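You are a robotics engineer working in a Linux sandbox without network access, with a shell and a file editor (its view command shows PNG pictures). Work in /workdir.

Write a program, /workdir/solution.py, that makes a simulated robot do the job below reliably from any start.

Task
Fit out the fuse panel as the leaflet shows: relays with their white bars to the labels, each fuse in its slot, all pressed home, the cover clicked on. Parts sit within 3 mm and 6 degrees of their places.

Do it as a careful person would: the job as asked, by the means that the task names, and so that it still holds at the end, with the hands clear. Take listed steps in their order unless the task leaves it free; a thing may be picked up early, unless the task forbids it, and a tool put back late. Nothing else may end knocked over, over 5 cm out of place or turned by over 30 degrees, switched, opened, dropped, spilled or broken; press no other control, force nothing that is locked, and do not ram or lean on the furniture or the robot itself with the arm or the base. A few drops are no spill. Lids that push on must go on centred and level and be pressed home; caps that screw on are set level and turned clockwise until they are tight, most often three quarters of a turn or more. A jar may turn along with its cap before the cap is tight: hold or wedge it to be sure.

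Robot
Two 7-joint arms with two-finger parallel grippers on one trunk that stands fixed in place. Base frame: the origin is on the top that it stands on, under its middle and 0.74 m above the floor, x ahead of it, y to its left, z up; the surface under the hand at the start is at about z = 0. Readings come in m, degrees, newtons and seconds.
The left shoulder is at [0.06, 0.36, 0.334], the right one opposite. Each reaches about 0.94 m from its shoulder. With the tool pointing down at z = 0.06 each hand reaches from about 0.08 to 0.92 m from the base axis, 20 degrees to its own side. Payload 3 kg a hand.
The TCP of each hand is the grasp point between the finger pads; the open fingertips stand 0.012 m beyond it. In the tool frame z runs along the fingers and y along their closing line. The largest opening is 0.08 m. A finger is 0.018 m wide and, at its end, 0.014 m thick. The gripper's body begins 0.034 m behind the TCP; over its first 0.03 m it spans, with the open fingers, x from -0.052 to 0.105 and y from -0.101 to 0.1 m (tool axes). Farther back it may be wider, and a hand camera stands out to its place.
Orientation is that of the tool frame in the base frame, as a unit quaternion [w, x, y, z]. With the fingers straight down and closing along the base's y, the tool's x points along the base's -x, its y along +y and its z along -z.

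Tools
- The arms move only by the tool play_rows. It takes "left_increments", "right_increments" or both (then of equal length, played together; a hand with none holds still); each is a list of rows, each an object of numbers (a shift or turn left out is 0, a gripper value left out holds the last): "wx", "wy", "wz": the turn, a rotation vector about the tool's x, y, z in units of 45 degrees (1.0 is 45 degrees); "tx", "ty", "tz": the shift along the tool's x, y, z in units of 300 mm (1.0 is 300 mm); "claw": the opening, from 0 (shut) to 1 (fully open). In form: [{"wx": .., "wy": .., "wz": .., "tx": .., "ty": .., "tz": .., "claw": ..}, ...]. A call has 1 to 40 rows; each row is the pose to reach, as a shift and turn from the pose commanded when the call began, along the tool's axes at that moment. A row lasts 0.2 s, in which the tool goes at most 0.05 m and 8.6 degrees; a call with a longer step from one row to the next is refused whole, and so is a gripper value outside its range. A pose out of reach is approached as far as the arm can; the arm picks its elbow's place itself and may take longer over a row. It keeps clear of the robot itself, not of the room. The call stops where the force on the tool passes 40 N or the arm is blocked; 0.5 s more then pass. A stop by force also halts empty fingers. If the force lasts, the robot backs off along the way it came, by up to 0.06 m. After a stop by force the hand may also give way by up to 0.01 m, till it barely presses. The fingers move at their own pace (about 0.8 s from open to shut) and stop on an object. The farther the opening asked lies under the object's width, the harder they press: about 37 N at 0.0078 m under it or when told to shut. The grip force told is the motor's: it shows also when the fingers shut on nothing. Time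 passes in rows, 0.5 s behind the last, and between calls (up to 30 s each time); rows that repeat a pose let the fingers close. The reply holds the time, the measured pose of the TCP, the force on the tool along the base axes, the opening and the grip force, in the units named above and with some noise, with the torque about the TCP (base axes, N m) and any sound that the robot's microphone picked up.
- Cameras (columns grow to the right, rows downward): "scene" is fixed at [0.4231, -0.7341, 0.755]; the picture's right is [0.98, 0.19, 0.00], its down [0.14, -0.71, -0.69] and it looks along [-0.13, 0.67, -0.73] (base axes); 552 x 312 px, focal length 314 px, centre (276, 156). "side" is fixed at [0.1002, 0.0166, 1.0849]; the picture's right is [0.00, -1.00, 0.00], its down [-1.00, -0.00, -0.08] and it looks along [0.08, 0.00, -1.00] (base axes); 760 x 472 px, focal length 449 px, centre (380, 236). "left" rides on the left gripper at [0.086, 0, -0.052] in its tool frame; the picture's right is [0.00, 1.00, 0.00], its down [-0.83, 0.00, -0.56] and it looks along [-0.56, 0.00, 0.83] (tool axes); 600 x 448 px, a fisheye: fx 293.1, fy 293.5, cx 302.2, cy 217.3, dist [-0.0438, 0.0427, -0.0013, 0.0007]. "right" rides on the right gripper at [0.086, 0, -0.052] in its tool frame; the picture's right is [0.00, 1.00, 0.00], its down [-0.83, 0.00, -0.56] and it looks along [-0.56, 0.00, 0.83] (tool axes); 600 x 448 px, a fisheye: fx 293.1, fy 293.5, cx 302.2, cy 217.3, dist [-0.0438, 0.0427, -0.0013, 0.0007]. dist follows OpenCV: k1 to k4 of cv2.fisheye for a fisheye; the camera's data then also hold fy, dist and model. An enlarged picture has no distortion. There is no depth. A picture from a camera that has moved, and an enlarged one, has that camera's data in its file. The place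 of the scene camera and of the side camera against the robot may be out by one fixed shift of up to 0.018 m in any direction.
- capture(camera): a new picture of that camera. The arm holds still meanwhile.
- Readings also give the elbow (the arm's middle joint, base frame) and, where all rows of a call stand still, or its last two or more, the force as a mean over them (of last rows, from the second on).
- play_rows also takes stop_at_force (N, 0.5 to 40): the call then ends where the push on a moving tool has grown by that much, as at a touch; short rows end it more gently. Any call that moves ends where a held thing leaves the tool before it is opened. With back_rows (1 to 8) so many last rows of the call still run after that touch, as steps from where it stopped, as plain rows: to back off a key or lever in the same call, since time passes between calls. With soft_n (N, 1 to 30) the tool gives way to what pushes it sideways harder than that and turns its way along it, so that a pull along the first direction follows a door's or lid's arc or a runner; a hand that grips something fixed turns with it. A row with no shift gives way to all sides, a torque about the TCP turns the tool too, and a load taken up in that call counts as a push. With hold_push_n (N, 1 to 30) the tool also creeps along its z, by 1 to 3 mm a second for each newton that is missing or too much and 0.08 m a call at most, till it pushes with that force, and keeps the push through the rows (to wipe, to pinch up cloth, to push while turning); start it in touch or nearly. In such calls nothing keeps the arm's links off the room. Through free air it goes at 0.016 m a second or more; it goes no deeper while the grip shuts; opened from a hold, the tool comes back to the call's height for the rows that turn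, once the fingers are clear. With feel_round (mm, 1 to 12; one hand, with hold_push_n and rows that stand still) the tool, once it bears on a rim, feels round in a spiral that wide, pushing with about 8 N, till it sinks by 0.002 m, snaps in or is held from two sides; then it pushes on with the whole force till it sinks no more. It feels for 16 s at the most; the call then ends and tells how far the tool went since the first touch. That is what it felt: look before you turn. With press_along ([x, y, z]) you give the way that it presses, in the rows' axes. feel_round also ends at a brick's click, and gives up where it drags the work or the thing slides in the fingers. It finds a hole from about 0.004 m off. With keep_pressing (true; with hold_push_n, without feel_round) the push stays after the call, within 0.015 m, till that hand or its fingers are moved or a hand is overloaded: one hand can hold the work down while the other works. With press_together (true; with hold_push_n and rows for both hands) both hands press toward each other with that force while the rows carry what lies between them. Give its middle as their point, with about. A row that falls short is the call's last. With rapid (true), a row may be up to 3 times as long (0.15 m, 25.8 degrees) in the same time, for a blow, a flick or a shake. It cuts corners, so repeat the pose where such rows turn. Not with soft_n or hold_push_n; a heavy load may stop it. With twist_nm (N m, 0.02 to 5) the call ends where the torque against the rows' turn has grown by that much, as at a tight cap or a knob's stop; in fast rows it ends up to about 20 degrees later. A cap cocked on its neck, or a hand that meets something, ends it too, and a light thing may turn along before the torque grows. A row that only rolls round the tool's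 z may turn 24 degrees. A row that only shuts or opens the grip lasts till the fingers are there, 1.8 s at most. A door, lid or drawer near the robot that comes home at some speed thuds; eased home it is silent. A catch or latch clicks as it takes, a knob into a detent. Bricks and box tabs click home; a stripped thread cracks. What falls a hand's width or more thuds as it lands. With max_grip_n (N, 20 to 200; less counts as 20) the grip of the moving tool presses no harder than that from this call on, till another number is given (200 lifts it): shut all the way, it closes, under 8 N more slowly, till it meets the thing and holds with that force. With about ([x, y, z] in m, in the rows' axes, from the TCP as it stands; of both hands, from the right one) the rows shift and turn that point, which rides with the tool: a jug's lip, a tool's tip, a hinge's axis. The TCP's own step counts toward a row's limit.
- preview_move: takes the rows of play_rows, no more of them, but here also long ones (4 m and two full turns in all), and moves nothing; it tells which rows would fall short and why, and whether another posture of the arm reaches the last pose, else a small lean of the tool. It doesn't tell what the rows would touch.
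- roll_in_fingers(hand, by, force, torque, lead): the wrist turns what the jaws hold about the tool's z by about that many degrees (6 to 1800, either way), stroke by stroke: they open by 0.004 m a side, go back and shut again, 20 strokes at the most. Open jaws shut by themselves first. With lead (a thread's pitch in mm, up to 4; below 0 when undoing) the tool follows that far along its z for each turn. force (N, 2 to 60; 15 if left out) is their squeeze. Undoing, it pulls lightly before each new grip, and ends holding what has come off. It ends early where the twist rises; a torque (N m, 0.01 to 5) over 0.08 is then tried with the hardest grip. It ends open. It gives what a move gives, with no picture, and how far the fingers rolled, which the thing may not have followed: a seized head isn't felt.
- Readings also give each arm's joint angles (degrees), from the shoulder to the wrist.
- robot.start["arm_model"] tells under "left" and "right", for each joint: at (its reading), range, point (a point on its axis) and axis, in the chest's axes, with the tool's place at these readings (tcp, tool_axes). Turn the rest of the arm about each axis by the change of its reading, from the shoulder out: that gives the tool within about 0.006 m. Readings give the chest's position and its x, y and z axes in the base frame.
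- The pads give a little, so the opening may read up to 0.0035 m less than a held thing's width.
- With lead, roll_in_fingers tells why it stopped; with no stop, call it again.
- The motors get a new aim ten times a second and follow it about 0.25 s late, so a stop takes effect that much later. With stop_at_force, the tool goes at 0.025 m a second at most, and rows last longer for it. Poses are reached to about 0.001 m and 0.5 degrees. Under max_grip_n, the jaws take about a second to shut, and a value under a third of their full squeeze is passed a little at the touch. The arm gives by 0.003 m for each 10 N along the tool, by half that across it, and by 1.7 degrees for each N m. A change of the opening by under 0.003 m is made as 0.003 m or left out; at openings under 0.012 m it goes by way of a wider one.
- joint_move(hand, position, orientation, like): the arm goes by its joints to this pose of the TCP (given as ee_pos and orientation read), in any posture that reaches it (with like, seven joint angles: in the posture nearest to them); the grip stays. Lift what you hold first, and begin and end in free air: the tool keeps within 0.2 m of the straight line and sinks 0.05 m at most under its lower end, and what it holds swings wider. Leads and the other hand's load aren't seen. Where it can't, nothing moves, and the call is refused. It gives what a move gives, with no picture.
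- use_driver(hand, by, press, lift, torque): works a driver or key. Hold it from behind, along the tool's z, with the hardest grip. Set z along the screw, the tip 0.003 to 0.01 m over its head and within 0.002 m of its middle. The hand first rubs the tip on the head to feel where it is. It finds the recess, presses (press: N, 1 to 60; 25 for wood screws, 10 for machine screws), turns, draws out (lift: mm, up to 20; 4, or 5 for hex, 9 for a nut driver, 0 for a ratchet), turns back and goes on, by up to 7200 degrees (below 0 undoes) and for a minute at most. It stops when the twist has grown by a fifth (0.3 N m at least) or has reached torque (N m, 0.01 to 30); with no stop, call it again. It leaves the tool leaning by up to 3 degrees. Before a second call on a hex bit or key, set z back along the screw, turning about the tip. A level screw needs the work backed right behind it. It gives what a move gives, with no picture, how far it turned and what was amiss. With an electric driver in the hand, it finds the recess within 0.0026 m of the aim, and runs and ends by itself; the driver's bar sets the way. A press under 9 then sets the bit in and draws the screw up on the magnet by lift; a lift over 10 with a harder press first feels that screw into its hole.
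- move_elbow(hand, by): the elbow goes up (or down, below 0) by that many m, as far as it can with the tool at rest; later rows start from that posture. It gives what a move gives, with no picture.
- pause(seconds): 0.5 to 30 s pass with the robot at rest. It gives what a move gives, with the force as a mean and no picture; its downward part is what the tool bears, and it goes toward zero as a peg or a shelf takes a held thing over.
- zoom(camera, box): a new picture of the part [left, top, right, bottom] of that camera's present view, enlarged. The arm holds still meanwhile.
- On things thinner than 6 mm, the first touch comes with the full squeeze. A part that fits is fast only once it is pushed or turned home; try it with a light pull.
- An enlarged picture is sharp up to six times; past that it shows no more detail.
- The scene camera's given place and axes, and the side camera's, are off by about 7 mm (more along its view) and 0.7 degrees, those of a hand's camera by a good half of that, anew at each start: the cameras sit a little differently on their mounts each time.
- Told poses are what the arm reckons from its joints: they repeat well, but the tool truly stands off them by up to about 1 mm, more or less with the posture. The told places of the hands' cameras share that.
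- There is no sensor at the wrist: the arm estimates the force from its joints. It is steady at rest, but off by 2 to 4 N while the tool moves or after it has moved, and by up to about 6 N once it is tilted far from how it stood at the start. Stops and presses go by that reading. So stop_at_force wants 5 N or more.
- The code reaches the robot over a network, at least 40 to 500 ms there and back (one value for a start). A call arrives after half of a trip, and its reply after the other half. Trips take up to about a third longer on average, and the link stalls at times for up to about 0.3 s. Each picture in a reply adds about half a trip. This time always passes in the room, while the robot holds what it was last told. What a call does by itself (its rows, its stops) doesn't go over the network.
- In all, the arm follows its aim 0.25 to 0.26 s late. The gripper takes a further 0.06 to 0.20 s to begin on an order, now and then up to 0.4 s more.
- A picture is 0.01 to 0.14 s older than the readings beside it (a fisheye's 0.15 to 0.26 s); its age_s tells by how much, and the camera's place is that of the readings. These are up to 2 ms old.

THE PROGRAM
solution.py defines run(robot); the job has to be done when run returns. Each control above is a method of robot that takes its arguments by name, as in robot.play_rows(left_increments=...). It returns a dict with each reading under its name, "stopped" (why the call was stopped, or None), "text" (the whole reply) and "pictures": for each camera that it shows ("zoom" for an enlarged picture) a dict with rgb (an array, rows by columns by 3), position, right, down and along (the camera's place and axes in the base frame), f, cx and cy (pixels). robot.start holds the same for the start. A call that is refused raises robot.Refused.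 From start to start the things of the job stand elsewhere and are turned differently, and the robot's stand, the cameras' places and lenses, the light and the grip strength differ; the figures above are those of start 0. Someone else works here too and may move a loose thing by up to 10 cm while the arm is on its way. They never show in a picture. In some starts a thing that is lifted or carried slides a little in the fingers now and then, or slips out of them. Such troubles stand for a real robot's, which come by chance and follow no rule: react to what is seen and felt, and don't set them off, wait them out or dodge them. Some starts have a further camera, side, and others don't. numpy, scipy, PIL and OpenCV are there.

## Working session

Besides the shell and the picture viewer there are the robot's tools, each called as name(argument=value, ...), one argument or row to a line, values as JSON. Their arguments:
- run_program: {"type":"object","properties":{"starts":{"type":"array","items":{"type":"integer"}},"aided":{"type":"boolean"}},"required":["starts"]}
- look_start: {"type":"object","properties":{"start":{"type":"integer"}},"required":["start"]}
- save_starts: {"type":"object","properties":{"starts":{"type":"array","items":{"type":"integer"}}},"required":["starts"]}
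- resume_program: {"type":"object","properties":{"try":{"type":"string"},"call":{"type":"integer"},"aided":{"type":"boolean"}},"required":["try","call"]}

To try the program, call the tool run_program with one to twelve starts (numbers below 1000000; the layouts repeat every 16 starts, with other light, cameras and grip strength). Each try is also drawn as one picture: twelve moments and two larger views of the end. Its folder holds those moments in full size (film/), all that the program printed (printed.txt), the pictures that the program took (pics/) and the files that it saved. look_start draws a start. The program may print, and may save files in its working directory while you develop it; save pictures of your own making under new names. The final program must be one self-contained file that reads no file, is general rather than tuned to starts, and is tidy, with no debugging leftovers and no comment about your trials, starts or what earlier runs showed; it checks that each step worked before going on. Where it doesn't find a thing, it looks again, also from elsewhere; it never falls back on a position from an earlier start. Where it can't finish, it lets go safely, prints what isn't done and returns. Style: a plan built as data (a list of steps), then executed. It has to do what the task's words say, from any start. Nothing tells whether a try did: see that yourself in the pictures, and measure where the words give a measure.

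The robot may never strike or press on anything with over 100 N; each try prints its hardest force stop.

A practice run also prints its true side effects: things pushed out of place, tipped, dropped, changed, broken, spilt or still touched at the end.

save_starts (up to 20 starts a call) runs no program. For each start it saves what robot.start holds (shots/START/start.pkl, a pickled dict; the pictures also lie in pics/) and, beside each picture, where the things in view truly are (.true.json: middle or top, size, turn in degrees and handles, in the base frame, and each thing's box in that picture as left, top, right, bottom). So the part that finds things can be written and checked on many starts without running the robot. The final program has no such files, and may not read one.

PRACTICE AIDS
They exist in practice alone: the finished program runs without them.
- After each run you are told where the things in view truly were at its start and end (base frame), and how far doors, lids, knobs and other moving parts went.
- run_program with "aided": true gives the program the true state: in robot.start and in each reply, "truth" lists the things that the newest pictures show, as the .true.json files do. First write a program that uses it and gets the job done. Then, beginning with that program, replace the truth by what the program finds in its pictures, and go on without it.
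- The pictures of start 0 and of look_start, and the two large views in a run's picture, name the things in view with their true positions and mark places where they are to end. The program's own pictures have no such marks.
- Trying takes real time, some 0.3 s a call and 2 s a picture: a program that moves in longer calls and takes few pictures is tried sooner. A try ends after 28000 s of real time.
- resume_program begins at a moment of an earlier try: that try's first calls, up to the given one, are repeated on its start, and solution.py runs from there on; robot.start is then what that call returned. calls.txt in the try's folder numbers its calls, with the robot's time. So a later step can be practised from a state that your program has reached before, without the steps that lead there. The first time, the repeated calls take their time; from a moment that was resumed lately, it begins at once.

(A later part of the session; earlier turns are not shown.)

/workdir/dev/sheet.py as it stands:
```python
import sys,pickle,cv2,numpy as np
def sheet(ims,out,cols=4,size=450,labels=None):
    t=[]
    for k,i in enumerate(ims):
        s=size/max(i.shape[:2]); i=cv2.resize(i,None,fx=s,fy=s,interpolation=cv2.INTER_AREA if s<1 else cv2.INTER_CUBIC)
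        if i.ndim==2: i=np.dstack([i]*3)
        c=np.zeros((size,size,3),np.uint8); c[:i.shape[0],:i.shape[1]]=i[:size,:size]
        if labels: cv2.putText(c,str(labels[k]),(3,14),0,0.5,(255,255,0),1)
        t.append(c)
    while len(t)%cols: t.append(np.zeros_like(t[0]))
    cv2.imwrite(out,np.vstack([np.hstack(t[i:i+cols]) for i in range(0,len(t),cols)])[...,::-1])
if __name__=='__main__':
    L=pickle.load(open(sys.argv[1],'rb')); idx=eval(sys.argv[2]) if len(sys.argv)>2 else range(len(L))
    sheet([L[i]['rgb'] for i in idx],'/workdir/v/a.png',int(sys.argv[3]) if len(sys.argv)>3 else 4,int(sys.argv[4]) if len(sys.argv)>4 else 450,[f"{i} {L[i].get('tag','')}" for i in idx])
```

```bash
cd /workdir && cat src/60_job.py
```

```text
# ---------------------------------------------------------------- doing the job

HOLDER_SPOTS = [(x * MM, y * MM, 0) for y in (0, 56, -56) for x in (12, -55)]
HANDLE_GRIPS = [(cost, tool_down((0, 0, height * MM), yaw, tilt)) for yaw in (0, 180)
                for cost, tilt, height in ((0, 15, 15.5), (0.15, 0, 14), (0.3, 30, 16.5), (0.5, -15, 15.5))]
HANDLE_WIDTH = 16 * MM
COVER_BALLS = np.array([(x, y, -21, 26) for x in np.linspace(-82, 82, 5) for y in (-40, 0, 40)]) * MM
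NUDGES = np.array([(0, 0, 0), (0, 0, 0), (0, 1, 0), (0, -1, 0), (1, 0, 0), (-1, 0, 0)]) * 0.8 * MM
HOVER = 0.095
TOUCH = 7
Hold = namedtuple("Hold", "hand part pose by_head")


class Job:
    """The steps of the job. Each may be called again after it has raised Trouble."""

    def __init__(self, robot):
        self.scene = Scene(robot)
        self.rig = self.scene.rig
        self.hold = None
        self.meeting = None
        self.troubles_with_hold = 0

    # ---- looking round

    def draw_back(self):
        for hand in HANDS:
            x, _, z = self.rig.aim[hand][:3, 3]
            self.rig.slide(hand, raised(self.rig.aim[hand], max(0.36 - z, 0)), 0.045)
            self.rig.slide(hand, shift(min(0.42 - x, 0)) @ self.rig.aim[hand], 0.045)

    def survey(self):
        self.scene.find_parts(self.scene.survey())

    def find_all_parts(self):
        if self.scene.missing():
            views = self.scene.overviews()
            self.scene.find_the_holder(views)
            self.scene.find_parts(views)
        if self.scene.missing():
            raise Trouble("not found: " + ", ".join(f"a {colour} {kind.name}" for kind, colour in self.scene.missing()))

    # ---- holding

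    def take_hold(self, hold):
        """Note what is held (a part of None is the cover), so that the arm's ways leave room for it."""
        self.hold = hold
        self.rig.load = {hand: np.zeros((0, 4)) for hand in HANDS}
        if hold is not None:
            balls = COVER_BALLS if hold.part is None else np.array([[0, 0, -5 * MM, 25 * MM]])
            self.rig.load[hold.hand] = np.c_[apply(hold.pose, balls[:, :3]), balls[:, 3]]

    def check_hold(self):
        hand, part = self.hold.hand, self.hold.part
        if self.rig.opening(hand) < 4 * MM:
            self.take_hold(None)
            raise Trouble(f"{part or 'the cover'} is not in the {hand} hand")

    def carry(self, poses):
        self.check_hold()
        self.rig.travel(self.hold.hand, poses)
        self.check_hold()

    def measure_hold(self):
        hand, part, held, _ = self.hold
        self.check_hold()
        self.take_hold(self.hold._replace(pose=self.scene.part_in_hand(hand, part.kind, held)))
        return self.hold.pose

    def let_go(self):
        hand = self.hold.hand
        self.rig.grip(hand, self.rig.opening(hand) + 9 * MM)
        self.take_hold(None)

    def reach_down(self, hand, tool):
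        """Lower the tool gently; tells whether it got there without meeting anything."""
        self.rig.slide(hand, raised(tool, max(0.066 - tool[2, 3] + FINGERTIP, 0.02)), 0.02)
        self.rig.slide(hand, tool, 0.005, hold=1, stop_at_force=TOUCH)
        return self.rig.pose(hand)[2, 3] < tool[2, 3] + 2.5 * MM

    # ---- choosing a hand and a grasp

    def seats(self, kind, slot, held):
        """The tool's poses that have a part, held at `held`, home in its slot."""
        return [self.scene.panel @ slot @ kind.seat @ way @ inv(held) for way in kind.turns]

    def best_seat(self, hand, kind, slot, held):
        """The cost and index of the easiest of those poses; the camera should look over empty slots."""
        costs = []
        for tool in self.seats(kind, slot, held):
            behind = apply(tool, [23 * MM, 0, 13 * MM])
            taken = any(norm(part.pose[:3, 3] - behind) < 10 * MM for part in self.scene.seated)
            costs.append(self.rig.effort(hand, [raised(tool, 0.075), tool]) + 0.4 * taken)
        return min(costs), int(np.argmin(costs))

    def way_to_pass(self, part, slot):
        """The cost, hand and grasp for taking a part straight to the other hand, if that is easy enough."""
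        ways = []
        for grasp in grasps(part, self.scene.boxes(part), True)[:1]:
            held = inv(head_grasp(inv(grasp.tool) @ part.pose))
            for hand in HANDS:
                cost = grasp.cost + part.setbacks[hand, True]
                cost += self.rig.effort(hand, [raised(grasp.tool, HOVER), grasp.tool])
                if grasp.cost < 1.2 and cost < 3:
                    ways.append((cost + self.best_seat(OTHER[hand], part.kind, slot, held)[0], hand, grasp))
        return min((way for way in ways if way[0] < 3.5), key=lambda way: way[0], default=None)

    def way_to_lift(self, part):
        """The cost, hand and grasp for taking a part up anyhow."""
        ways, tried = [], []
        doubt = MM * sum(part.setbacks[hand, False] for hand in HANDS)
        boxes = self.scene.boxes(part)
        for grasp in grasps(part, grown(boxes, min(doubt, 1.4 * MM)), False) or grasps(part, boxes, False):
            if len(tried) > 14 or any(grasp.cost > way[0] for way in ways):
                break
            if not any(np.allclose(grasp.tool[:3, :3], other, atol=0.01) for other in tried):
                tried.append(grasp.tool[:3, :3])
                ways += [(grasp.cost + self.rig.effort(hand, [raised(grasp.tool, HOVER), grasp.tool])
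                          + part.setbacks[hand, False], hand, grasp) for hand in HANDS]
        return min((way for way in ways if np.isfinite(way[0])), key=lambda way: way[0], default=None)

    # ---- picking up and laying down

    def pick(self, part, hand, grasp, to_pass):
        rig, scene = self.rig, self.scene
        part.setbacks[hand, to_pass] += 1
        rig.travel(hand, [raised(grasp.tool, HOVER), grasp.tool])
        rig.grip(hand, grasp.opening)
        in_part = inv(part.pose) @ grasp.tool
        if not scene.look_again(hand, part):
            scene.loose.remove(part)
            scene.examine(part.pose[:2, 3], [part.kind])
            raise Trouble(f"{part} isn't where it was")
        tool, floor = part.pose @ in_part, apply(part.pose, part.kind.corners)[:, 2].min()
        for other in scene.loose:
            if other is not part and clearance(tool[None], grasp.opening, other.boxes(), floor)[0] < 5 * MM:
                scene.look_again(hand, other)
        if clearance(tool[None], grasp.opening, scene.boxes(part), floor)[0] < 0:
            raise Trouble(f"{part} lies nearer to its neighbours than it seemed")
        try:
            if not self.reach_down(hand, tool):
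                raise Trouble(f"the fingers met something beside {part}")
            scene.loose.remove(part)
            rig.grip(hand, 0)
            DEBUG("picked", None, (hand, rig.opening(hand), grasp.width))
            held = inv(rig.pose(hand)) @ part.pose
            across = apply(held, part.kind.corners)[:, 1]
            self.take_hold(Hold(hand, part, shift(y=-(across.max() + across.min()) / 2) @ held, False))
            self.troubles_with_hold = 0
        finally:
            rig.slide(hand, raised(tool, HOVER), 0.015)
        self.check_hold()
        part.setbacks[hand, to_pass] -= 1

    def laying_pose(self):
        """A free place on the holder, and the tool's pose that has the held part lying there."""
        hand, part, held, _ = self.hold
        opening = self.rig.opening(hand) + 9 * MM
        spots = [spot for spot in apply(self.scene.holder, HOLDER_SPOTS)
                 if all(norm(other.pose[:2, 3] - spot[:2]) > 0.052 for other in self.scene.loose)]
        for (_, tilt), spot, yaw in itertools.product(laying_tilts(part.kind, held)[:12], spots,
                                                      (90 * SIDE[hand], -90 * SIDE[hand], 180)):
            R = tool_down((0, 0, 0), 0, tilt) @ rotation_of(held)
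            tool = part.kind.resting(spot, HOLDER_TOP, spun(R, yaw - heading(-R[:3, 2]))) @ inv(held)
            tool = raised(tool, max(0.3 * MM, HOLDER_TOP + MM - apply(tool, finger_points(opening))[:, 2].min()))
            if (clearance(tool[None], opening, self.scene.boxes(), HOLDER_TOP)[0] > 3 * MM
                    and self.rig.effort(hand, [raised(tool, HOVER), tool]) < 2):
                return spot, tool
        raise Trouble("there is no room on the holder")

    def lay_down(self):
        """Lay the held part on the holder, on its side."""
        rig, scene = self.rig, self.scene
        hand, part, _, _ = self.hold
        spot, tool = self.laying_pose()
        self.carry([raised(tool, HOVER), tool])
        try:
            rig.slide(hand, raised(tool, 0.025), 0.02)
            rig.slide(hand, tool, 0.003, hold=1, stop_at_force=TOUCH)
            self.check_hold()
            self.let_go()
        finally:
            rig.slide(hand, raised(tool, HOVER), 0.02)
        found = scene.identify(rig.look(hand, spot, 0.045), spot, [part.kind], 14 * MM)
        if found is None:
            raise Trouble(f"{part} isn't seen where it was laid")
        part.pose, part.setbacks = found.pose, Counter()
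        scene.loose.append(part)

    def move_to_holder(self, part):
        """Lay a part on the holder; where it can't be taken, the nearest other part goes there first."""
        others = sorted(self.scene.loose, key=lambda other: norm(other.pose[:3, 3] - part.pose[:3, 3]))
        for other in others[:3]:
            way = self.way_to_lift(other) if norm(other.pose[:3, 3] - part.pose[:3, 3]) < 0.07 else None
            if way is not None:
                DEBUG("restage", None, (str(other), way[1], way[0], way[2].cost))
                self.pick(other, *way[1:], to_pass=False)
                return self.lay_down()
        raise Trouble(f"{part} can't be taken")

    def clear_the_panels_edge(self):
        """Move the parts that the filled panel would be in the way of."""
        self.find_all_parts()
        full = placed(self.scene.panel, FULL_PANEL.boxes)
        for part in list(self.scene.loose):
            boxes = self.scene.boxes(part)
            if near(full, part.pose[:3, 3], 0.12) and not any(g.cost < 1.2 for g in grasps(part, boxes + full, True)):
                now, later = (min([g.cost for g in grasps(part, b, False)], default=9) for b in (boxes, boxes + full))
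                if later > max(now + 0.3, 1.2):
                    self.move_to_holder(part)

    def fetch(self, kind, colour, slot):
        """Take up a part so that it can be passed on."""
        for _ in range(4):
            self.find_all_parts()
            parts = [part for part in self.scene.loose if part.kind is kind and part.colour == colour]
            ways = [(*way, part) for part in parts for way in [self.way_to_pass(part, slot)] if way]
            if ways:
                cost, hand, grasp, part = min(ways, key=lambda way: way[0])
                DEBUG("direct", None, (str(part), hand, cost, grasp.cost))
                return self.pick(part, hand, grasp, to_pass=True)
            self.move_to_holder(min(parts, key=lambda part: sum(part.setbacks.values())))
        raise Trouble(f"no {colour} {kind.name} lies so that it can be passed on")

    # ---- passing from hand to hand

    def meeting_place(self):
        """Where the hands meet: low over the holder if they can, else near it."""
        if self.meeting is None:
            x, y = self.scene.holder[:2, 3]
            places = [np.array([px, py, 0.135]) for px in (x + 0.02, x + 0.07) for py in (y, y - 0.05, y + 0.05, y / 2, 0)]
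            self.meeting = min(places, key=lambda place: 2 * norm(place[:2] - [x, y]) + sum(
                self.rig.effort(hand, [pose @ shift(z=-0.08), pose])
                for hand in HANDS for pose in [tool_down(place, 90 * SIDE[hand], -45)]))
        return self.meeting

    def pass_over(self):
        """The other hand takes the part by its head."""
        rig = self.rig
        giver, part, held, _ = self.hold
        taker, kind, width = OTHER[giver], part.kind, 2 * part.kind.half[0]
        offer = tool_down(self.meeting_place(), 90 * SIDE[taker], -45) @ inv(head_grasp(held)) @ inv(held)
        self.carry([offer @ shift(z=-0.09), offer])
        rig.slide(giver, offer)
        held = self.measure_hold()
        fingers = apply(inv(held), finger_points(rig.opening(giver)))
        beside = np.abs(fingers @ head_grasp(held)[:3, 0]) < 13 * MM
        tips = max([*fingers[beside, 2] + 2.3 * MM, -2 * MM])
        if tips > kind.half[2] - 6 * MM or abs(rig.opening(giver) - width) > 3 * MM:
            self.lay_down()
            raise Trouble(f"{part} sat badly in the {giver} hand")
        grasp = head_grasp(held, tips + FINGERTIP)
        tool = rig.pose(giver) @ held @ grasp
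        rig.grip(taker, width + 13 * MM)
        rig.travel(taker, [tool @ shift(z=-0.07), tool], make_room=False)
        try:
            rig.slide(taker, tool @ shift(z=-0.03), 0.02, hold=1)
            self.check_hold()
            pose, roll = self.scene.part_on_offer(taker, kind, tool @ inv(grasp))
            grasp = inv(roll) @ grasp
            tool = pose @ grasp
            rig.slide(taker, tool, 0.005, hold=1, stop_at_force=TOUCH)
            self.check_hold()
            if norm(rig.pose(taker)[:3, 3] - tool[:3, 3]) > 2.5 * MM:
                raise Trouble(f"the {taker} hand was stopped short of {part}")
            if abs(rig.grip(taker, 0) - width) > 3 * MM:
                rig.grip(taker, width + 13 * MM)
                raise Trouble(f"the {taker} hand missed {part}")
        except Trouble:
            rig.slide(taker, tool @ shift(z=-0.1), 0.02)
            raise
        DEBUG("took", None, (rig.opening(taker), rig.force(taker), rig.force(giver)))
        rig.grip(giver, width + 13 * MM)
        self.take_hold(Hold(taker, part, inv(grasp), True))
        rig.slide(giver, rig.aim[giver] @ shift(z=-0.1), 0.02)
        self.check_hold()

    # ---- pressing home

    def enter(self, hand, home, travel):
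        """Line the tool up above `home`, and lower it a little past where its load enters, `travel` above home.

        Gives the aim for home, making up for what the arm falls short, or None if the load doesn't enter.
        """
        above = raised(home, travel + 3 * MM)
        self.rig.slide(hand, above, 0.006, hold=2)
        off = (above - self.rig.pose(hand))[:2, 3]
        if norm(off) > 0.25 * MM:
            home = shift(*off) @ home
            self.rig.slide(hand, shift(*off) @ above, hold=2)
        self.check_hold()
        self.rig.slide(hand, raised(home, travel - 5.5 * MM), 0.002, hold=2)
        self.check_hold()
        depth = home[2, 3] + travel - self.rig.pose(hand)[2, 3]
        DEBUG("entry", None, (off, depth, self.rig.force(hand), self.rig.read["stopped"]))
        return home if depth > 2.2 * MM else None

    def push(self, hand, home):
        """Push ever harder, by aiming below `home`, until a snap is heard; then ease off. Tells whether it was."""
        snaps = self.rig.snaps
        for beyond in (8.5 * MM, 12 * MM, 16 * MM):
            stopped = self.rig.slide(hand, raised(home, -beyond), 0.002, hold=3)["stopped"]
            DEBUG("push", None, (self.rig.force(hand), self.rig.pose(hand)[2, 3] - home[2, 3], self.rig.snaps - snaps, stopped))
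            if stopped or self.rig.snaps > snaps:
                break
        self.rig.slide(hand, raised(home, self.rig.pose(hand)[2, 3] - home[2, 3]), 0.004)
        return self.rig.snaps > snaps

    def line_up(self, slot, way, nudge):
        """Look at the held part and its slot from just above; the tool's pose that will have it home."""
        hand, part, held, _ = self.hold
        kind = part.kind
        self.rig.slide(hand, raised(self.seats(kind, slot, held)[way], kind.travel + 0.024), 0.015, hold=1)
        held = self.measure_hold()
        tool = self.seats(kind, slot, held)[way]
        boxes = placed(self.scene.panel, PANEL_BOXES) + [other.boxes()[0] for other in self.scene.seated]
        if clearance(tool[None], self.rig.opening(hand) + 5 * MM, boxes, 0)[0] < 0:
            self.troubles_with_hold += 1
            raise Trouble(f"{part} has slid too far in the {hand} hand")
        seen = self.scene.slot_seen(hand, slot, placed(held, kind.shape.boxes))
        return shift(*apply(seen @ kind.seat, kind.tips + nudge) - apply(tool @ held, kind.tips)) @ tool

    def insert(self, slot):
        """Push the part that is held by its head into its slot, and let go."""
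        rig, scene = self.rig, self.scene
        hand, part, held, _ = self.hold
        kind, seat, snaps = part.kind, scene.panel @ slot @ part.kind.seat, rig.snaps
        _, way = self.best_seat(hand, kind, slot, held)
        tool = self.seats(kind, slot, held)[way]
        self.carry([raised(tool, 0.075), tool])
        try:
            for nudge in NUDGES:
                home = self.enter(hand, self.line_up(slot, way, nudge), kind.travel)
                if home is not None:
                    break
            else:
                raise Trouble(f"{part} doesn't enter its slot")
            if not self.push(hand, home):
                off = inv(seat) @ rig.pose(hand) @ self.measure_hold()
                if norm(off[:2, 3]) > 3.5 * MM or off[2, 3] > kind.travel - 2.5 * MM:
                    raise Trouble(f"{part} didn't go into its slot")
            self.let_go()
            part.pose, part.home = seat, rig.snaps > snaps
            scene.seated.append(part)
        finally:
            rig.slide(hand, raised(rig.aim[hand], 0.03), 0.01)
            rig.slide(hand, raised(tool, 0.075), 0.02)

    def press_home(self, part):
        """Press on a part's head with shut fingers."""
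        rig = self.rig
        head = apply(part.pose, [0, 0, part.kind.half[2] + FINGERTIP])
        ways = [(hand, tool_down(head, heading(part.pose[:3, 1]) + yaw)) for hand in HANDS for yaw in (0, 180)]
        hand, home = min(ways, key=lambda way: rig.effort(way[0], [raised(way[1], 0.06), way[1]]))
        rig.travel(hand, [raised(home, 0.06), home])
        rig.grip(hand, 0)
        rig.slide(hand, raised(home, part.kind.travel + 3 * MM), 0.015)
        part.home = self.push(hand, home) or self.push(hand, home) or rig.pose(hand)[2, 3] < home[2, 3] + 2 * MM
        rig.slide(hand, raised(home, 0.06), 0.015)
        if not part.home:
            raise Trouble(f"{part} doesn't go home")

    def part_in(self, kind, colour, slot):
        """The part in this slot, if any; one that is missing may have dropped into it."""
        scene, seat = self.scene, self.scene.panel @ slot @ kind.seat
        part = next((part for part in scene.seated if np.allclose(part.pose, seat)), None)
        if part is None and self.hold is None and (kind, colour) in scene.missing():
            view = next(scene.close_ups(seat[:3, 3], 0.04), None)
            if view is not None and scene.height_in_slot(view, kind, slot) is not None:
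                part = Part(kind, seat, colour)
                scene.seated.append(part)
        return part

    def fit(self, kind, colour, slot):
        if self.part_in(kind, colour, slot) is None:
            if self.hold is not None and (self.hold.part.kind, self.hold.part.colour) != (kind, colour):
                self.lay_down()
            if self.hold is None:
                self.fetch(kind, colour, slot)
            if not self.hold.by_head:
                self.pass_over()
            hand = self.hold.hand
            self.insert(slot)
            self.scene.height_in_slot(self.rig.look(hand, (self.scene.panel @ slot @ kind.seat)[:3, 3], 0.03), kind, slot)
        part = self.part_in(kind, colour, slot)
        if not part.home:
            self.press_home(part)

    # ---- the cover

    def cover_seat(self, hand, held):
        """The cost and the cover's pose in the panel's frame for the easier way round."""
        def effort(seat):
            tool = self.scene.panel @ seat @ inv(held)
            return self.rig.effort(hand, [raised(tool, 0.075), tool])

        return min(((effort(seat), seat) for seat in (COVER_SEAT @ turn("z", yaw) for yaw in (90, -90))),
                   key=lambda pair: pair[0])

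    def take_the_cover(self):
        rig, scene = self.rig, self.scene
        if scene.cover is None:
            scene.find_the_cover(scene.overviews())
        ways = [(cost + rig.effort(hand, [raised(scene.cover @ grip, HOVER), scene.cover @ grip])
                 + self.cover_seat(hand, inv(grip))[0], hand, grip) for hand in HANDS for cost, grip in HANDLE_GRIPS]
        cost, hand, grip = min(ways, key=lambda way: way[0])
        DEBUG("direct", None, ("the cov er", hand, cost, np.degrees(np.arcsin(grip[2, 0]))))
        rig.travel(hand, [raised(scene.cover @ grip, HOVER), scene.cover @ grip])
        rig.grip(hand, HANDLE_WIDTH + 20 * MM)
        seen = scene.cover_seen(hand, scene.cover, 8 * MM)
        scene.cover = None if seen is None else levelled(seen, scene.cover[2, 3])
        if seen is None:
            raise Trouble("the cover isn't where it was")
        tool = scene.cover @ grip
        try:
            if not self.reach_down(hand, tool):
                raise Trouble("the fingers met something beside the cover's handle")
            rig.grip(hand, 0)
            DEBUG("picked", None, (hand, rig.opening(hand)))
            self.take_hold(Hold(hand, None, inv(rig.pose(hand)) @ scene.cover, False))
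            scene.cover, self.troubles_with_hold = None, 0
        finally:
            rig.slide(hand, raised(tool, HOVER), 0.012)
        self.check_hold()

    def close(self):
        rig, scene = self.rig, self.scene
        if self.hold is None:
            self.take_the_cover()
        hand, _, held, _ = self.hold
        _, seat = self.cover_seat(hand, held)
        tool, travel, snaps = scene.panel @ seat @ inv(held), 8 * MM, rig.snaps
        self.carry([raised(tool, 0.075), tool])
        try:
            for height, nudge in [(0.045, NUDGES[0])] + [(0.016, nudge) for nudge in NUDGES]:
                rig.slide(hand, raised(tool, height), 0.01, hold=2)
                self.check_hold()
                held, panel = scene.cover_over_panel(hand, held)
                self.take_hold(self.hold._replace(pose=held))
                tool = levelled(panel @ shift(*1.5 * nudge), panel[2, 3]) @ seat @ inv(held)
                home = self.enter(hand, tool, travel) if height < 0.02 else None
                if home is not None:
                    break
            else:
                raise Trouble("the cover doesn't go over the panel's edge")
            self.push(hand, home)
            self.let_go()
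            scene.cover = scene.panel @ seat
        finally:
            rig.slide(hand, raised(rig.aim[hand], 0.03), 0.01)
            rig.slide(hand, raised(tool, HOVER), 0.02)
        scene.cover_seen(hand, scene.cover, 4 * MM)
        if rig.snaps == snaps:
            print("The cover wasn't heard to click.")

    # ---- between and after the steps

    def recover(self):
        """After trouble: a part that has given trouble twice is laid down, to be taken afresh."""
        if self.hold is not None and self.hold.part is not None:
            self.troubles_with_hold += 1
            if self.troubles_with_hold > 1:
                self.lay_down()

    def clear_hands(self):
        for hand in HANDS:
            self.rig.park(hand)

    def give_up(self):
        if self.hold is not None and self.hold.part is not None:
            self.lay_down()
        self.clear_hands()


Step = namedtuple("Step", "name action arguments")
PLAN = ([Step("draw the hands back", Job.draw_back, ()),
         Step("find the large things", Job.survey, ()),
         Step("find the parts", Job.find_all_parts, ()),
         Step("clear the panel's edge", Job.clear_the_panels_edge, ())]
        + [Step(f"fit the {colour} {kind.name}", Job.fit, (kind, colour, slot)) for kind, colour, slot in FITTINGS]
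        + [Step("put the cover on", Job.close, ()),
           Step("clear the hands", Job.clear_hands, ())])
ATTEMPTS = 6


def attempt(name, action, *arguments):
    """Run an action; tells whether it worked."""
    try:
        action(*arguments)
    except Trouble as trouble:
        DEBUG("trouble", None, f"{name}: {trouble}")
        print(f"{name}: {trouble}")
        return False
    return True


def run(robot):
    job = Job(robot)
    for k, step in enumerate(PLAN):
        DEBUG("step", None, step.name, job)
        for _ in range(ATTEMPTS):
            if attempt(step.name, step.action, job, *step.arguments):
                break
            attempt("recover", job.recover)
        else:
            attempt("let go", job.give_up)
            print("Not done:", "; ".join(left.name for left in PLAN[k:]))
            return
    print("The panel is fitted out and closed.")
```

```bash
cd /workdir && cat src/50_scene.py dev/dbg.py dev/build.py dev/logs.py
```

```text
# ---------------------------------------------------------------- finding the things

FAR_SIDE = [box((0, 900), (-900, 900), (0, 130)), box((570, 900), (-900, 900), (0, 280))]
OVERVIEWS = [[(0.36, y) for y in (0.40, 0.13, -0.40, -0.13)],
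             [(0.25, 0.27), (0.42, 0.0), (0.42, 0.45), (0.25, -0.27), (0.42, -0.5)],
             [(0.42, 0.27), (0.22, 0.1), (0.42, -0.27), (0.22, -0.1)]]
OUTLOOKS = [(180, 34), (180, 12), (90, 15), (-90, 15), (0, 20), (135, 25), (-135, 25), (45, 20), (-45, 20)]


class Scene:
    """What is known of the things on the table, and the looking that keeps it up to date."""

    def __init__(self, robot):
        self.rig = Rig(robot, self.boxes)
        self.panel = self.holder = self.cover = None
        self.surroundings, self.clutter = FAR_SIDE, []
        self.loose, self.seated = [], []
        self.overviews_taken = 0

    def boxes(self, without=None):
        boxes = ROBOT_POST + ARM_FEET + self.surroundings + self.clutter
        for T, own in ((self.panel, PANEL_BOXES), (self.holder, HOLDER.boxes), (self.cover, COVER_BOXES)):
            boxes = boxes + (placed(T, own) if T is not None and own is not without else [])
        return boxes + [b for part in self.loose + self.seated if part is not without for b in part.boxes()]

    def blockers(self, view, without=None):
        return grown(view.hand_boxes, 1.5 * MM) + grown(self.boxes(without), -0.5 * MM)

    def overviews(self):
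        """Whole pictures from above, each time from other places."""
        views = []
        for x, y in OVERVIEWS[self.overviews_taken % len(OVERVIEWS)]:
            hand = "left" if y >= 0 else "right"
            self.rig.park(OTHER[hand])
            try:
                self.rig.travel(hand, [looking_at(np.array([x, y, 0]), 180, 34, 0.43)])
            except Trouble as trouble:
                print("No overview from here:", trouble)
                continue
            views.append(self.rig.look(hand))
        self.overviews_taken += 1
        if not views:
            raise Trouble("no overview could be taken")
        return views

    def sees(self, hand, target, radius):
        """Whether the hand's camera has a steep and open view of the place."""
        camera = self.rig.camera(hand)
        way = camera.eye - target
        if not 0.15 < norm(way) < 0.55 or way[2] < 0.82 * norm(way):
            return False
        around = target + grid(0.7 * radius, 0.7 * radius)
        other = self.rig.balls(OTHER[hand], self.rig.joints(OTHER[hand])[None])[0][0]
        blockers = self.rig.hand_boxes() + [(shift(*ball[:3]), np.full(3, ball[3])) for ball in other[UPPER_ARM:PALM]]
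        return camera.shows(camera.pixels(around), 12).all() and not hidden(blockers, camera.eye, around).any()

    def close_ups(self, target, radius, distance=0.36):
        """Enlarged pictures of a place, one after another, from ever other sides."""
        hands = sorted(HANDS, key=lambda hand: -SIDE[hand] * target[1])
        for hand in hands:
            if self.sees(hand, target, radius):
                yield self.rig.look(hand, target, radius)
                break
        for yaw, tilt in OUTLOOKS:
            pose = looking_at(target, yaw, tilt, distance)
            for hand in hands:
                if norm(self.rig.camera(hand).eye - (pose @ CAMERA_MOUNT)[:3, 3]) < 0.08:
                    break
                if self.rig.effort(hand, [pose]) < 1.3:
                    try:
                        self.rig.travel(hand, [pose])
                    except Trouble:
                        continue
                    yield self.rig.look(hand, target, radius)
                    break

    def find_the_panel(self, views):
        guesses = [raised(T, PANEL_TOP) @ turn("z", yaw) for T in grey_rectangles(views) for yaw in (90, -90)]
        light = mosaic(views, PANEL_TOP)[..., 0]

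        def label_contrast(T):
            lines = apply(T, [[(x, y, 0) for y in np.linspace(-0.08, 0.08, 30)] for x in (-0.046, -0.02)])
            values = sample(light, (lines[..., 1::-1] - CHART[0, 0, ::-1]) / CELL)
            return np.median(values[0] - values[1])

        for T in sorted(guesses, key=label_contrast, reverse=True)[:2]:
            for view in itertools.islice(self.close_ups(T[:3, 3], 0.13), 2):
                share, pose = find_panel(view, PANEL, T, 18 * MM, view.hand_boxes)
                if share > 0.8:
                    return pose
        raise Trouble("the panel was not found")

    def calibrate(self, panel):
        """Look at the panel from all round with each hand, and work out how the cameras sit."""
        seen = []
        for hand in HANDS:
            self.rig.park(OTHER[hand])
            for yaws in ((180, 150, -150), (90, 120), (0, 45), (-90, -120)):
                poses = (looking_at(panel[:3, 3], yaw * SIDE[hand], tilt, 0.25) for yaw in yaws for tilt in (5, 30))
                pose = next((pose for pose in poses if self.rig.effort(hand, [pose]) < 1.3), None)
                if pose is None:
                    continue
                try:
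                    self.rig.travel(hand, [pose])
                except Trouble:
                    continue
                view = self.rig.look(hand, panel[:3, 3], 0.115)
                share, found = find_panel(view, PANEL, panel, 20 * MM, view.hand_boxes)
                if share > 0.8:
                    seen.append((hand, view.told, inv(view.camera) @ found))
            if sum(h == hand for h, _, _ in seen) < 2:
                raise Trouble(f"the {hand} camera has too few views of the panel")

        def unpack(v):
            level = shift(v[0], v[1], PANEL_TOP) @ turn("z", np.degrees(v[2]))
            return level, dict(zip(HANDS, v[3:15].reshape(2, 6))), dict(zip(HANDS, v[15:].reshape(2, 3)))

        def misses(v):
            level, fixes, offsets = unpack(v)
            views = [untwist(inv(shift(*offsets[h]) @ level) @ told @ twist(fixes[h]) @ found) for h, told, found in seen]
            return np.r_[np.ravel(views / np.repeat([0.5 * MM, 0.003], 3)),
                         v[3:15] / np.tile(np.repeat([5 * MM, 0.008], 3), 2), v[15:] / (0.7 * MM)]

        guess = np.r_[panel[:2, 3], np.radians(heading(panel[:3, 0])), np.zeros(18)]
        self.panel, fixes, _ = unpack(least_squares(misses, guess, loss="soft_l1", x_scale=MM).x)
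        self.rig.camera_fix = {hand: twist(fixes[hand]) for hand in HANDS}

    def find_flat(self, shape, guesses, yaws, needed):
        """The level pose of the holder or the cover, near one of the guesses."""
        for T in guesses:
            for view in itertools.islice(self.close_ups(T[:3, 3], 0.14), 3):
                poses = [T @ turn("z", yaw + more) for yaw in yaws for more in np.arange(-6, 6.1, 1.5)]
                share, pose = match(view, shape, poses, grid(16 * MM, 2 * MM),
                                    [5 * MM, 5 * MM, MM, 0.2, 0.2, 3], view.hand_boxes)
                DEBUG("flat", view, (share, untwist(inv(T) @ pose)), shape, pose, view.hand_boxes)
                if share > needed:
                    return levelled(pose, T[2, 3])
        return None

    def find_the_holder(self, views):
        pose = self.find_flat(HOLDER, wooden_rectangles(views), (0, 90, 180, 270), 0.6)
        if pose is None and self.holder is None:
            raise Trouble("the holder was not found")
        self.holder = self.holder if pose is None else pose

    def find_the_cover(self, views):
        guesses = [raised(T, COVER_TOP) for T in grey_rectangles(views) if norm(T[:2, 3] - self.panel[:2, 3]) > 0.06]
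        self.cover = self.find_flat(COVER, guesses, (0,), 0.5)
        if self.cover is None:
            raise Trouble("the cover was not found")

    def survey(self):
        """Find the panel, calibrate the cameras on it, and find the other large things."""
        views = self.overviews()
        if self.panel is None:
            self.calibrate(self.find_the_panel(views))
            for view in views:
                view.camera = view.told @ self.rig.camera_fix[view.hand]
        self.find_the_holder(views)
        self.find_the_cover(views)
        self.surroundings = leaflet_boxes(views) + tray_boxes(views)
        return views

    def tops(self):
        """The boxes on which a part may lie, other than the table."""
        things = ((self.holder, HOLDER.boxes), (self.panel, PANEL_BOXES), (self.cover, COVER_BOXES))
        return [placed(T, boxes)[0] for T, boxes in things if T is not None]

    def level_at(self, place):
        """The height of what a part would lie on at this place."""
        return max([middle[2, 3] + half[2] for middle, half in self.tops()
                    if distance_to([(middle, half)], np.r_[place[:2], middle[2, 3]]) < 0], default=0.0)

    def identify(self, view, place, kinds, reach):
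        """The part that lies within reach of this place, if one is seen."""
        level, fits = self.level_at(place), []
        blockers = near(self.blockers(view), np.r_[place[:2], level], 0.06) + view.hand_boxes
        for rests in (slice(0, 1), slice(1, None)):
            for kind in kinds:
                poses = [kind.resting(place, level, turn("z", yaw) @ rest)
                         for rest in kind.rests[rests] for yaw in range(0, 360, 6)]
                fits.append((*match(view, kind.shape, poses, grid(reach, MM), None, blockers), kind))
            share, pose, kind = max(fits, key=lambda fit: fit[0])
            if share > 0.78:
                break
        DEBUG("identify", view, ([(round(f[0], 2), f[2].name) for f in fits], pose[:3, 3].round(3).tolist(), colour_of(view, kind, pose, blockers)), kind, pose, blockers)
        return Part(kind, pose, colour_of(view, kind, pose, blockers)) if share > 0.55 else None

    def examine(self, place, kinds):
        """Look closely at a place, from other sides too while it isn't clear, and list the part that lies there."""
        middle = np.r_[place[:2], self.level_at(place) + 8 * MM]
        for k, view in enumerate(itertools.islice(self.close_ups(middle, 0.048), 4)):
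            part = self.identify(view, place, kinds, 17 * MM)
            if part is None and (k or not hidden(self.boxes(), view.eye, middle + grid(0.02, 0.02)).any()):
                return
            if part is not None and part.colour is not None:
                if all(norm(part.pose[:3, 3] - other.pose[:3, 3]) > 12 * MM for other in self.loose + self.seated):
                    self.loose.append(part)
                return

    def stock(self):
        return Counter((part.kind, part.colour) for part in self.loose + self.seated)

    def missing(self):
        return list(WANTED - self.stock())

    def examine_all(self, places):
        for place in places:
            kinds = [kind for kind in (FUSE, RELAY) if any(kind is wanted for wanted, _ in self.missing())]
            if kinds and all(distance_to(part.boxes(), np.r_[place, part.pose[2, 3]]) > 5 * MM for part in self.loose):
                self.examine(place, kinds)

    def find_parts(self, views):
        """Examine the odd spots, on the table first, until all the parts are listed."""
        surplus = self.stock() - WANTED
        self.loose = [part for part in self.loose if (part.kind, part.colour) not in surplus]
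        self.clutter = []
        places, self.clutter = odd_spots(oddness(views, self.boxes()))
        count = len(self.missing())
        self.examine_all(sorted(places[:count], key=lambda place: place[1]))
        self.examine_all(places[count:count + 2])
        for top in self.tops():
            if self.missing():
                self.examine_all(odd_spots(oddness(views, self.boxes(), top))[0][:8])
        self.examine_all(places[count + 2:count + 14])

    # ---- close looks from where a hand is

    def look_again(self, hand, part):
        """Bring a resting part's pose up to date; tells whether it was seen where it should be."""
        view = self.rig.look(hand, apply(part.pose, [0, 0, -5 * MM]), 0.036)
        blockers = self.blockers(view, part)
        share, pose = match(view, part.kind.shape, [spun(part.pose, yaw) for yaw in range(-9, 10, 3)],
                            grid(6 * MM, 0.6 * MM), None, blockers)
        DEBUG("hover", view, (share, untwist(inv(part.pose) @ pose)), part.kind, pose, blockers)
        if share < 0.5 or colour_of(view, part.kind, pose, blockers) not in (None, part.colour):
            return False
        part.pose = spun(shift(*(pose - part.pose)[:2, 3]) @ part.pose, heading((pose @ inv(part.pose))[:3, 0]))
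        return True

    def part_in_hand(self, hand, kind, held):
        """A held part's pose in the tool frame; it may have slid along the pads and turned between them."""
        view = self.rig.look(hand, apply(self.rig.pose(hand) @ held, [0, 0, -6 * MM]), 0.034)
        tool, blockers = view.tool, grown(view.hand_boxes, 0.5 * MM)
        hinge = np.abs(held[1, :3]) > 0.7
        spread = np.r_[np.where(hinge, MM, 3 * MM), np.where(hinge, 6, 1)]
        fits = []
        for reach, angle in ((3 * MM, 6), (12 * MM, 51)):
            poses = [tool @ spun(held, pitch, "y") for pitch in np.arange(-angle, angle + 1, 3)]
            fits.append(match(view, kind.shape, poses, grid(reach, 0.5 * MM, tool[:3, 0], tool[:3, 2]), spread, blockers))
            share, pose = max(fits, key=lambda fit: fit[0])
            DEBUG("in_hand", view, (share, untwist(inv(held) @ inv(tool) @ pose)), kind, pose, blockers)
            if share > 0.75:
                break
        if share < 0.5:
            raise Trouble(f"the {kind.name} can't be made out in the {hand} hand")
        return inv(tool) @ pose

    def part_on_offer(self, hand, kind, pose):
        """The pose of the part that the other hand holds out, and by how much it is rolled against `pose`."""
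        view = self.rig.look(hand, apply(pose, [0, 0, -3 * MM]), 0.032)
        right, down, along = view.camera[:3, :3].T
        blockers, fits = grown(view.hand_boxes, MM), []
        for roll in (turn("z", yaw) for yaw in ((0,) if kind is FUSE else (0, 90, 180, 270))):
            poses = [shift(*along * depth * MM) @ pose @ roll for depth in (-3, -1, 1, 3)]
            fits.append((*match(view, kind.shape, poses, grid(5 * MM, 0.5 * MM, right, down),
                                [2 * MM] * 3 + [1.5] * 3, blockers), roll))
        share, found, roll = max(fits, key=lambda fit: fit[0])
        DEBUG("taker", view, ([f[0] for f in fits], untwist(inv(pose @ roll) @ found)), kind, found, blockers)
        if share < 0.55:
            raise Trouble(f"the {hand} hand can't make out the {kind.name}")
        return found, roll

    def slot_seen(self, hand, slot, carried):
        """A slot's pose as this hand's camera has it, looking past the carried boxes."""
        view = self.rig.look(hand, (self.panel @ slot)[:3, 3], 0.062)
        parts = [part.boxes()[0] for part in self.seated + self.loose]
        blockers = grown(view.hand_boxes + placed(view.tool, carried) + parts, 1.5 * MM)
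        share, panel = find_panel(view, PANEL, self.panel, 4 * MM, blockers)
        DEBUG("panel", view, (share, untwist(inv(self.panel @ slot) @ panel @ slot)), PANEL, panel, blockers)
        if share < 0.6:
            raise Trouble("the slot can't be made out")
        return panel @ slot

    def height_in_slot(self, view, kind, slot):
        """How far a part stands above its seat in this slot; None if no such part is seen there."""
        seat = self.panel @ slot @ kind.seat
        blockers = [b for b in self.blockers(view) if norm(b[0][:3, 3] - seat[:3, 3]) > 0.02]
        poses = [raised(seat, height) for height in np.arange(-2, 12) * MM]
        share, pose = match(view, kind.shape, poses, grid(2 * MM, 0.5 * MM), [MM, MM, 3 * MM, 1, 1, 1], blockers)
        DEBUG("in_slot", view, (share, untwist(inv(seat) @ pose)), kind, pose, blockers)
        return pose[2, 3] - seat[2, 3] if share > 0.5 else None

    def cover_seen(self, hand, T, reach):
        """The pose of the resting cover, if it is seen near T."""
        view = self.rig.look(hand)
        share, pose = match(view, COVER, [spun(T, yaw) for yaw in np.arange(-4, 4.1, 1)], grid(reach, MM),
                            [5 * MM, 5 * MM, 2 * MM, 0.5, 0.5, 3], grown(view.hand_boxes, MM))
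        DEBUG("cover", view, (share, untwist(inv(T) @ pose)), COVER, pose, grown(view.hand_boxes, MM))
        return pose if share > 0.5 else None

    def cover_over_panel(self, hand, held):
        """The held cover's pose in the tool frame, and the panel's pose as seen through it."""
        view = self.rig.look(hand)
        tool, blockers = view.tool, grown(view.hand_boxes, MM)
        poses = [tool @ turn("y", pitch) @ held for pitch in np.arange(-15, 15.1, 1.5)]
        share, cover = match(view, COVER, poses, grid(9 * MM, 0.6 * MM, tool[:3, 0], tool[:3, 2]),
                             [3 * MM, MM, 3 * MM, 1, 3, 1], blockers)
        DEBUG("cover_held", view, (share, untwist(inv(held) @ inv(tool) @ cover)), COVER, cover, blockers)
        if share < 0.45:
            raise Trouble("the cover can't be made out in the hand")
        blockers += grown(placed(cover, COVER.boxes[1:]), MM)
        share, panel = find_panel(view, FULL_PANEL, self.panel, 4 * MM, blockers)
        DEBUG("cover_panel", view, (share, untwist(inv(self.panel) @ panel)), FULL_PANEL, panel, blockers)
        return inv(tool) @ cover, panel if share > 0.45 else self.panel


import pickle as _pickle, time as _time, traceback as _tb, re as _re
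_LOG=[]; _JOB=[None]; _T0=_time.time(); _OUT=open('log.txt','w'); _CALLS=[]; _SNAP=[]; _LIMIT=3300
class _Late(BaseException): pass
def _fmt(x):
    if isinstance(x,np.ndarray):
        if x.shape==(6,): return '['+' '.join('%.2f'%v for v in x*np.repeat([1000,57.3],3))+']'
        if x.ndim==1: return '['+' '.join('%.2f'%v for v in (x*1000 if np.abs(x).max()<0.03 else x))+']'
    if isinstance(x,(tuple,list)): return '('+', '.join(_fmt(v) for v in x)+')'
    if isinstance(x,(float,np.floating)): return '%.4g'%x
    return str(x)
def DEBUG(tag,view,info,thing=None,pose=None,blockers=()):
    if tag=='step': _JOB[0]=thing
    J=_JOB[0]; t=J.rig.read.get('t',0) if J else 0
    _OUT.write('%6.1f c%d %s%s %s\n'%(t,len(_CALLS),'#%d '%len(_LOG) if view is not None else '',tag,_fmt(info))); _OUT.flush()
    if tag in('trouble','step'):
        sc=J.scene; P=lambda ps:[(p.kind.name,p.colour,p.pose,dict(p.setbacks),p.home) for p in ps]
        _SNAP.append(dict(info=info,call=len(_CALLS),read={k:v for k,v in J.rig.read.items() if k!='pictures'},aim=dict(J.rig.aim),fix=dict(J.rig.camera_fix),panel=sc.panel,holder=sc.holder,cover=sc.cover,
            surroundings=sc.surroundings,clutter=sc.clutter,loose=P(sc.loose),seated=P(sc.seated),hold=J.hold and (J.hold.hand,J.hold.part and P([J.hold.part])[0],J.hold.pose,J.hold.by_head)))
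    if view is not None:
        shape=getattr(thing,'shape',thing); im=view.rgb.copy()
        if shape is not None:
            for p in shape.outline(view,pose,blockers)[1]: cv2.circle(im,(int(round(p[0]*16)),int(round(p[1]*16))),20,(0,255,0),-1,cv2.LINE_AA,4)
        cv2.imwrite('d%03d_%s.jpg'%(len(_LOG),tag),im[...,::-1],[cv2.IMWRITE_JPEG_QUALITY,80])
        data={k:v for k,v in view.data.items() if k!='rgb'}
        _LOG.append(dict(tag=tag,data=data,png=cv2.imencode('.jpg',view.rgb,[cv2.IMWRITE_JPEG_QUALITY,97,cv2.IMWRITE_JPEG_SAMPLING_FACTOR,cv2.IMWRITE_JPEG_SAMPLING_FACTOR_444])[1],camera=view.camera,tool=view.tool,hand=view.hand,hand_boxes=view.hand_boxes,kind=getattr(thing,'name',None),pose=pose,blockers=list(blockers),info=_fmt(info)))
_call=Rig.call
def _logged(self,name,**a):
    if _time.time()-_T0>_LIMIT: raise _Late
    try: r=_call(self,name,**a)
    except Trouble as e: DEBUG('refused',None,str(e)[:300]); raise
    _CALLS.append((name,{k:v for k,v in a.items() if not k.endswith('increments')},r['text']))
    for line in r['text'].split('\n'):
        if line.startswith('heard') or 'short' in line or line.startswith('stopped') and 'as was asked' not in line: DEBUG('  '+name,None,line[:220])
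    if name=='joint_move':
        d=np.abs(np.array(r[a['hand']+'_joint angles'])-a['like']).max()
        if d>12: DEBUG('  posture',None,(a['hand'],np.round(a['like']).tolist(),r[a['hand']+'_joint angles']))
    return r
Rig.call=_logged
_ov=Scene.overviews
def _overviews(self):
    vs=_ov(self)
    for v in vs: DEBUG('overview',v,v.hand)
    return vs
Scene.overviews=_overviews
_run=run
def run(robot):
    try: _run(robot)
    except _Late: print('LATE')
    except Exception: _tb.print_exc(file=__import__('sys').stdout)
    finally:
        _pickle.dump(_LOG,open('log.pkl','wb')); _pickle.dump((_CALLS,_SNAP),open('calls.pkl','wb')); print('real',round(_time.time()-_T0))
import glob,sys
def source(upto='99'): return ''.join(open(f).read() for f in sorted(glob.glob('/workdir/src/*.py')) if f.split('/')[-1][:2]<=upto)
if __name__=='__main__':
    open('/workdir/dev/sol.py','w').write(source())
    if len(sys.argv)>1: open('/workdir/solution.py','w').write(source()+('' if sys.argv[1]=='final' else '\n'+open(sys.argv[1]).read()))
import sys,cv2,glob,pickle,json,numpy as np; sys.path.insert(0,'/workdir/dev')
import sol as S
from sheet import sheet
from data import draw, edge_offsets
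MM=0.001
def log(run): return pickle.load(open(glob.glob('/workdir/runs/%s*/log.pkl'%run)[0],'rb'))
def lview(l):
    v=S.View({**l['data'],'rgb':cv2.imdecode(l['png'],1)},l['camera']); v.tool=l['tool']; v.hand=l['hand']; v.hand_boxes=l['hand_boxes']; return v
def f6(T): return np.round(S.untwist(T)*np.repeat([1000,57.3],3),2)
```

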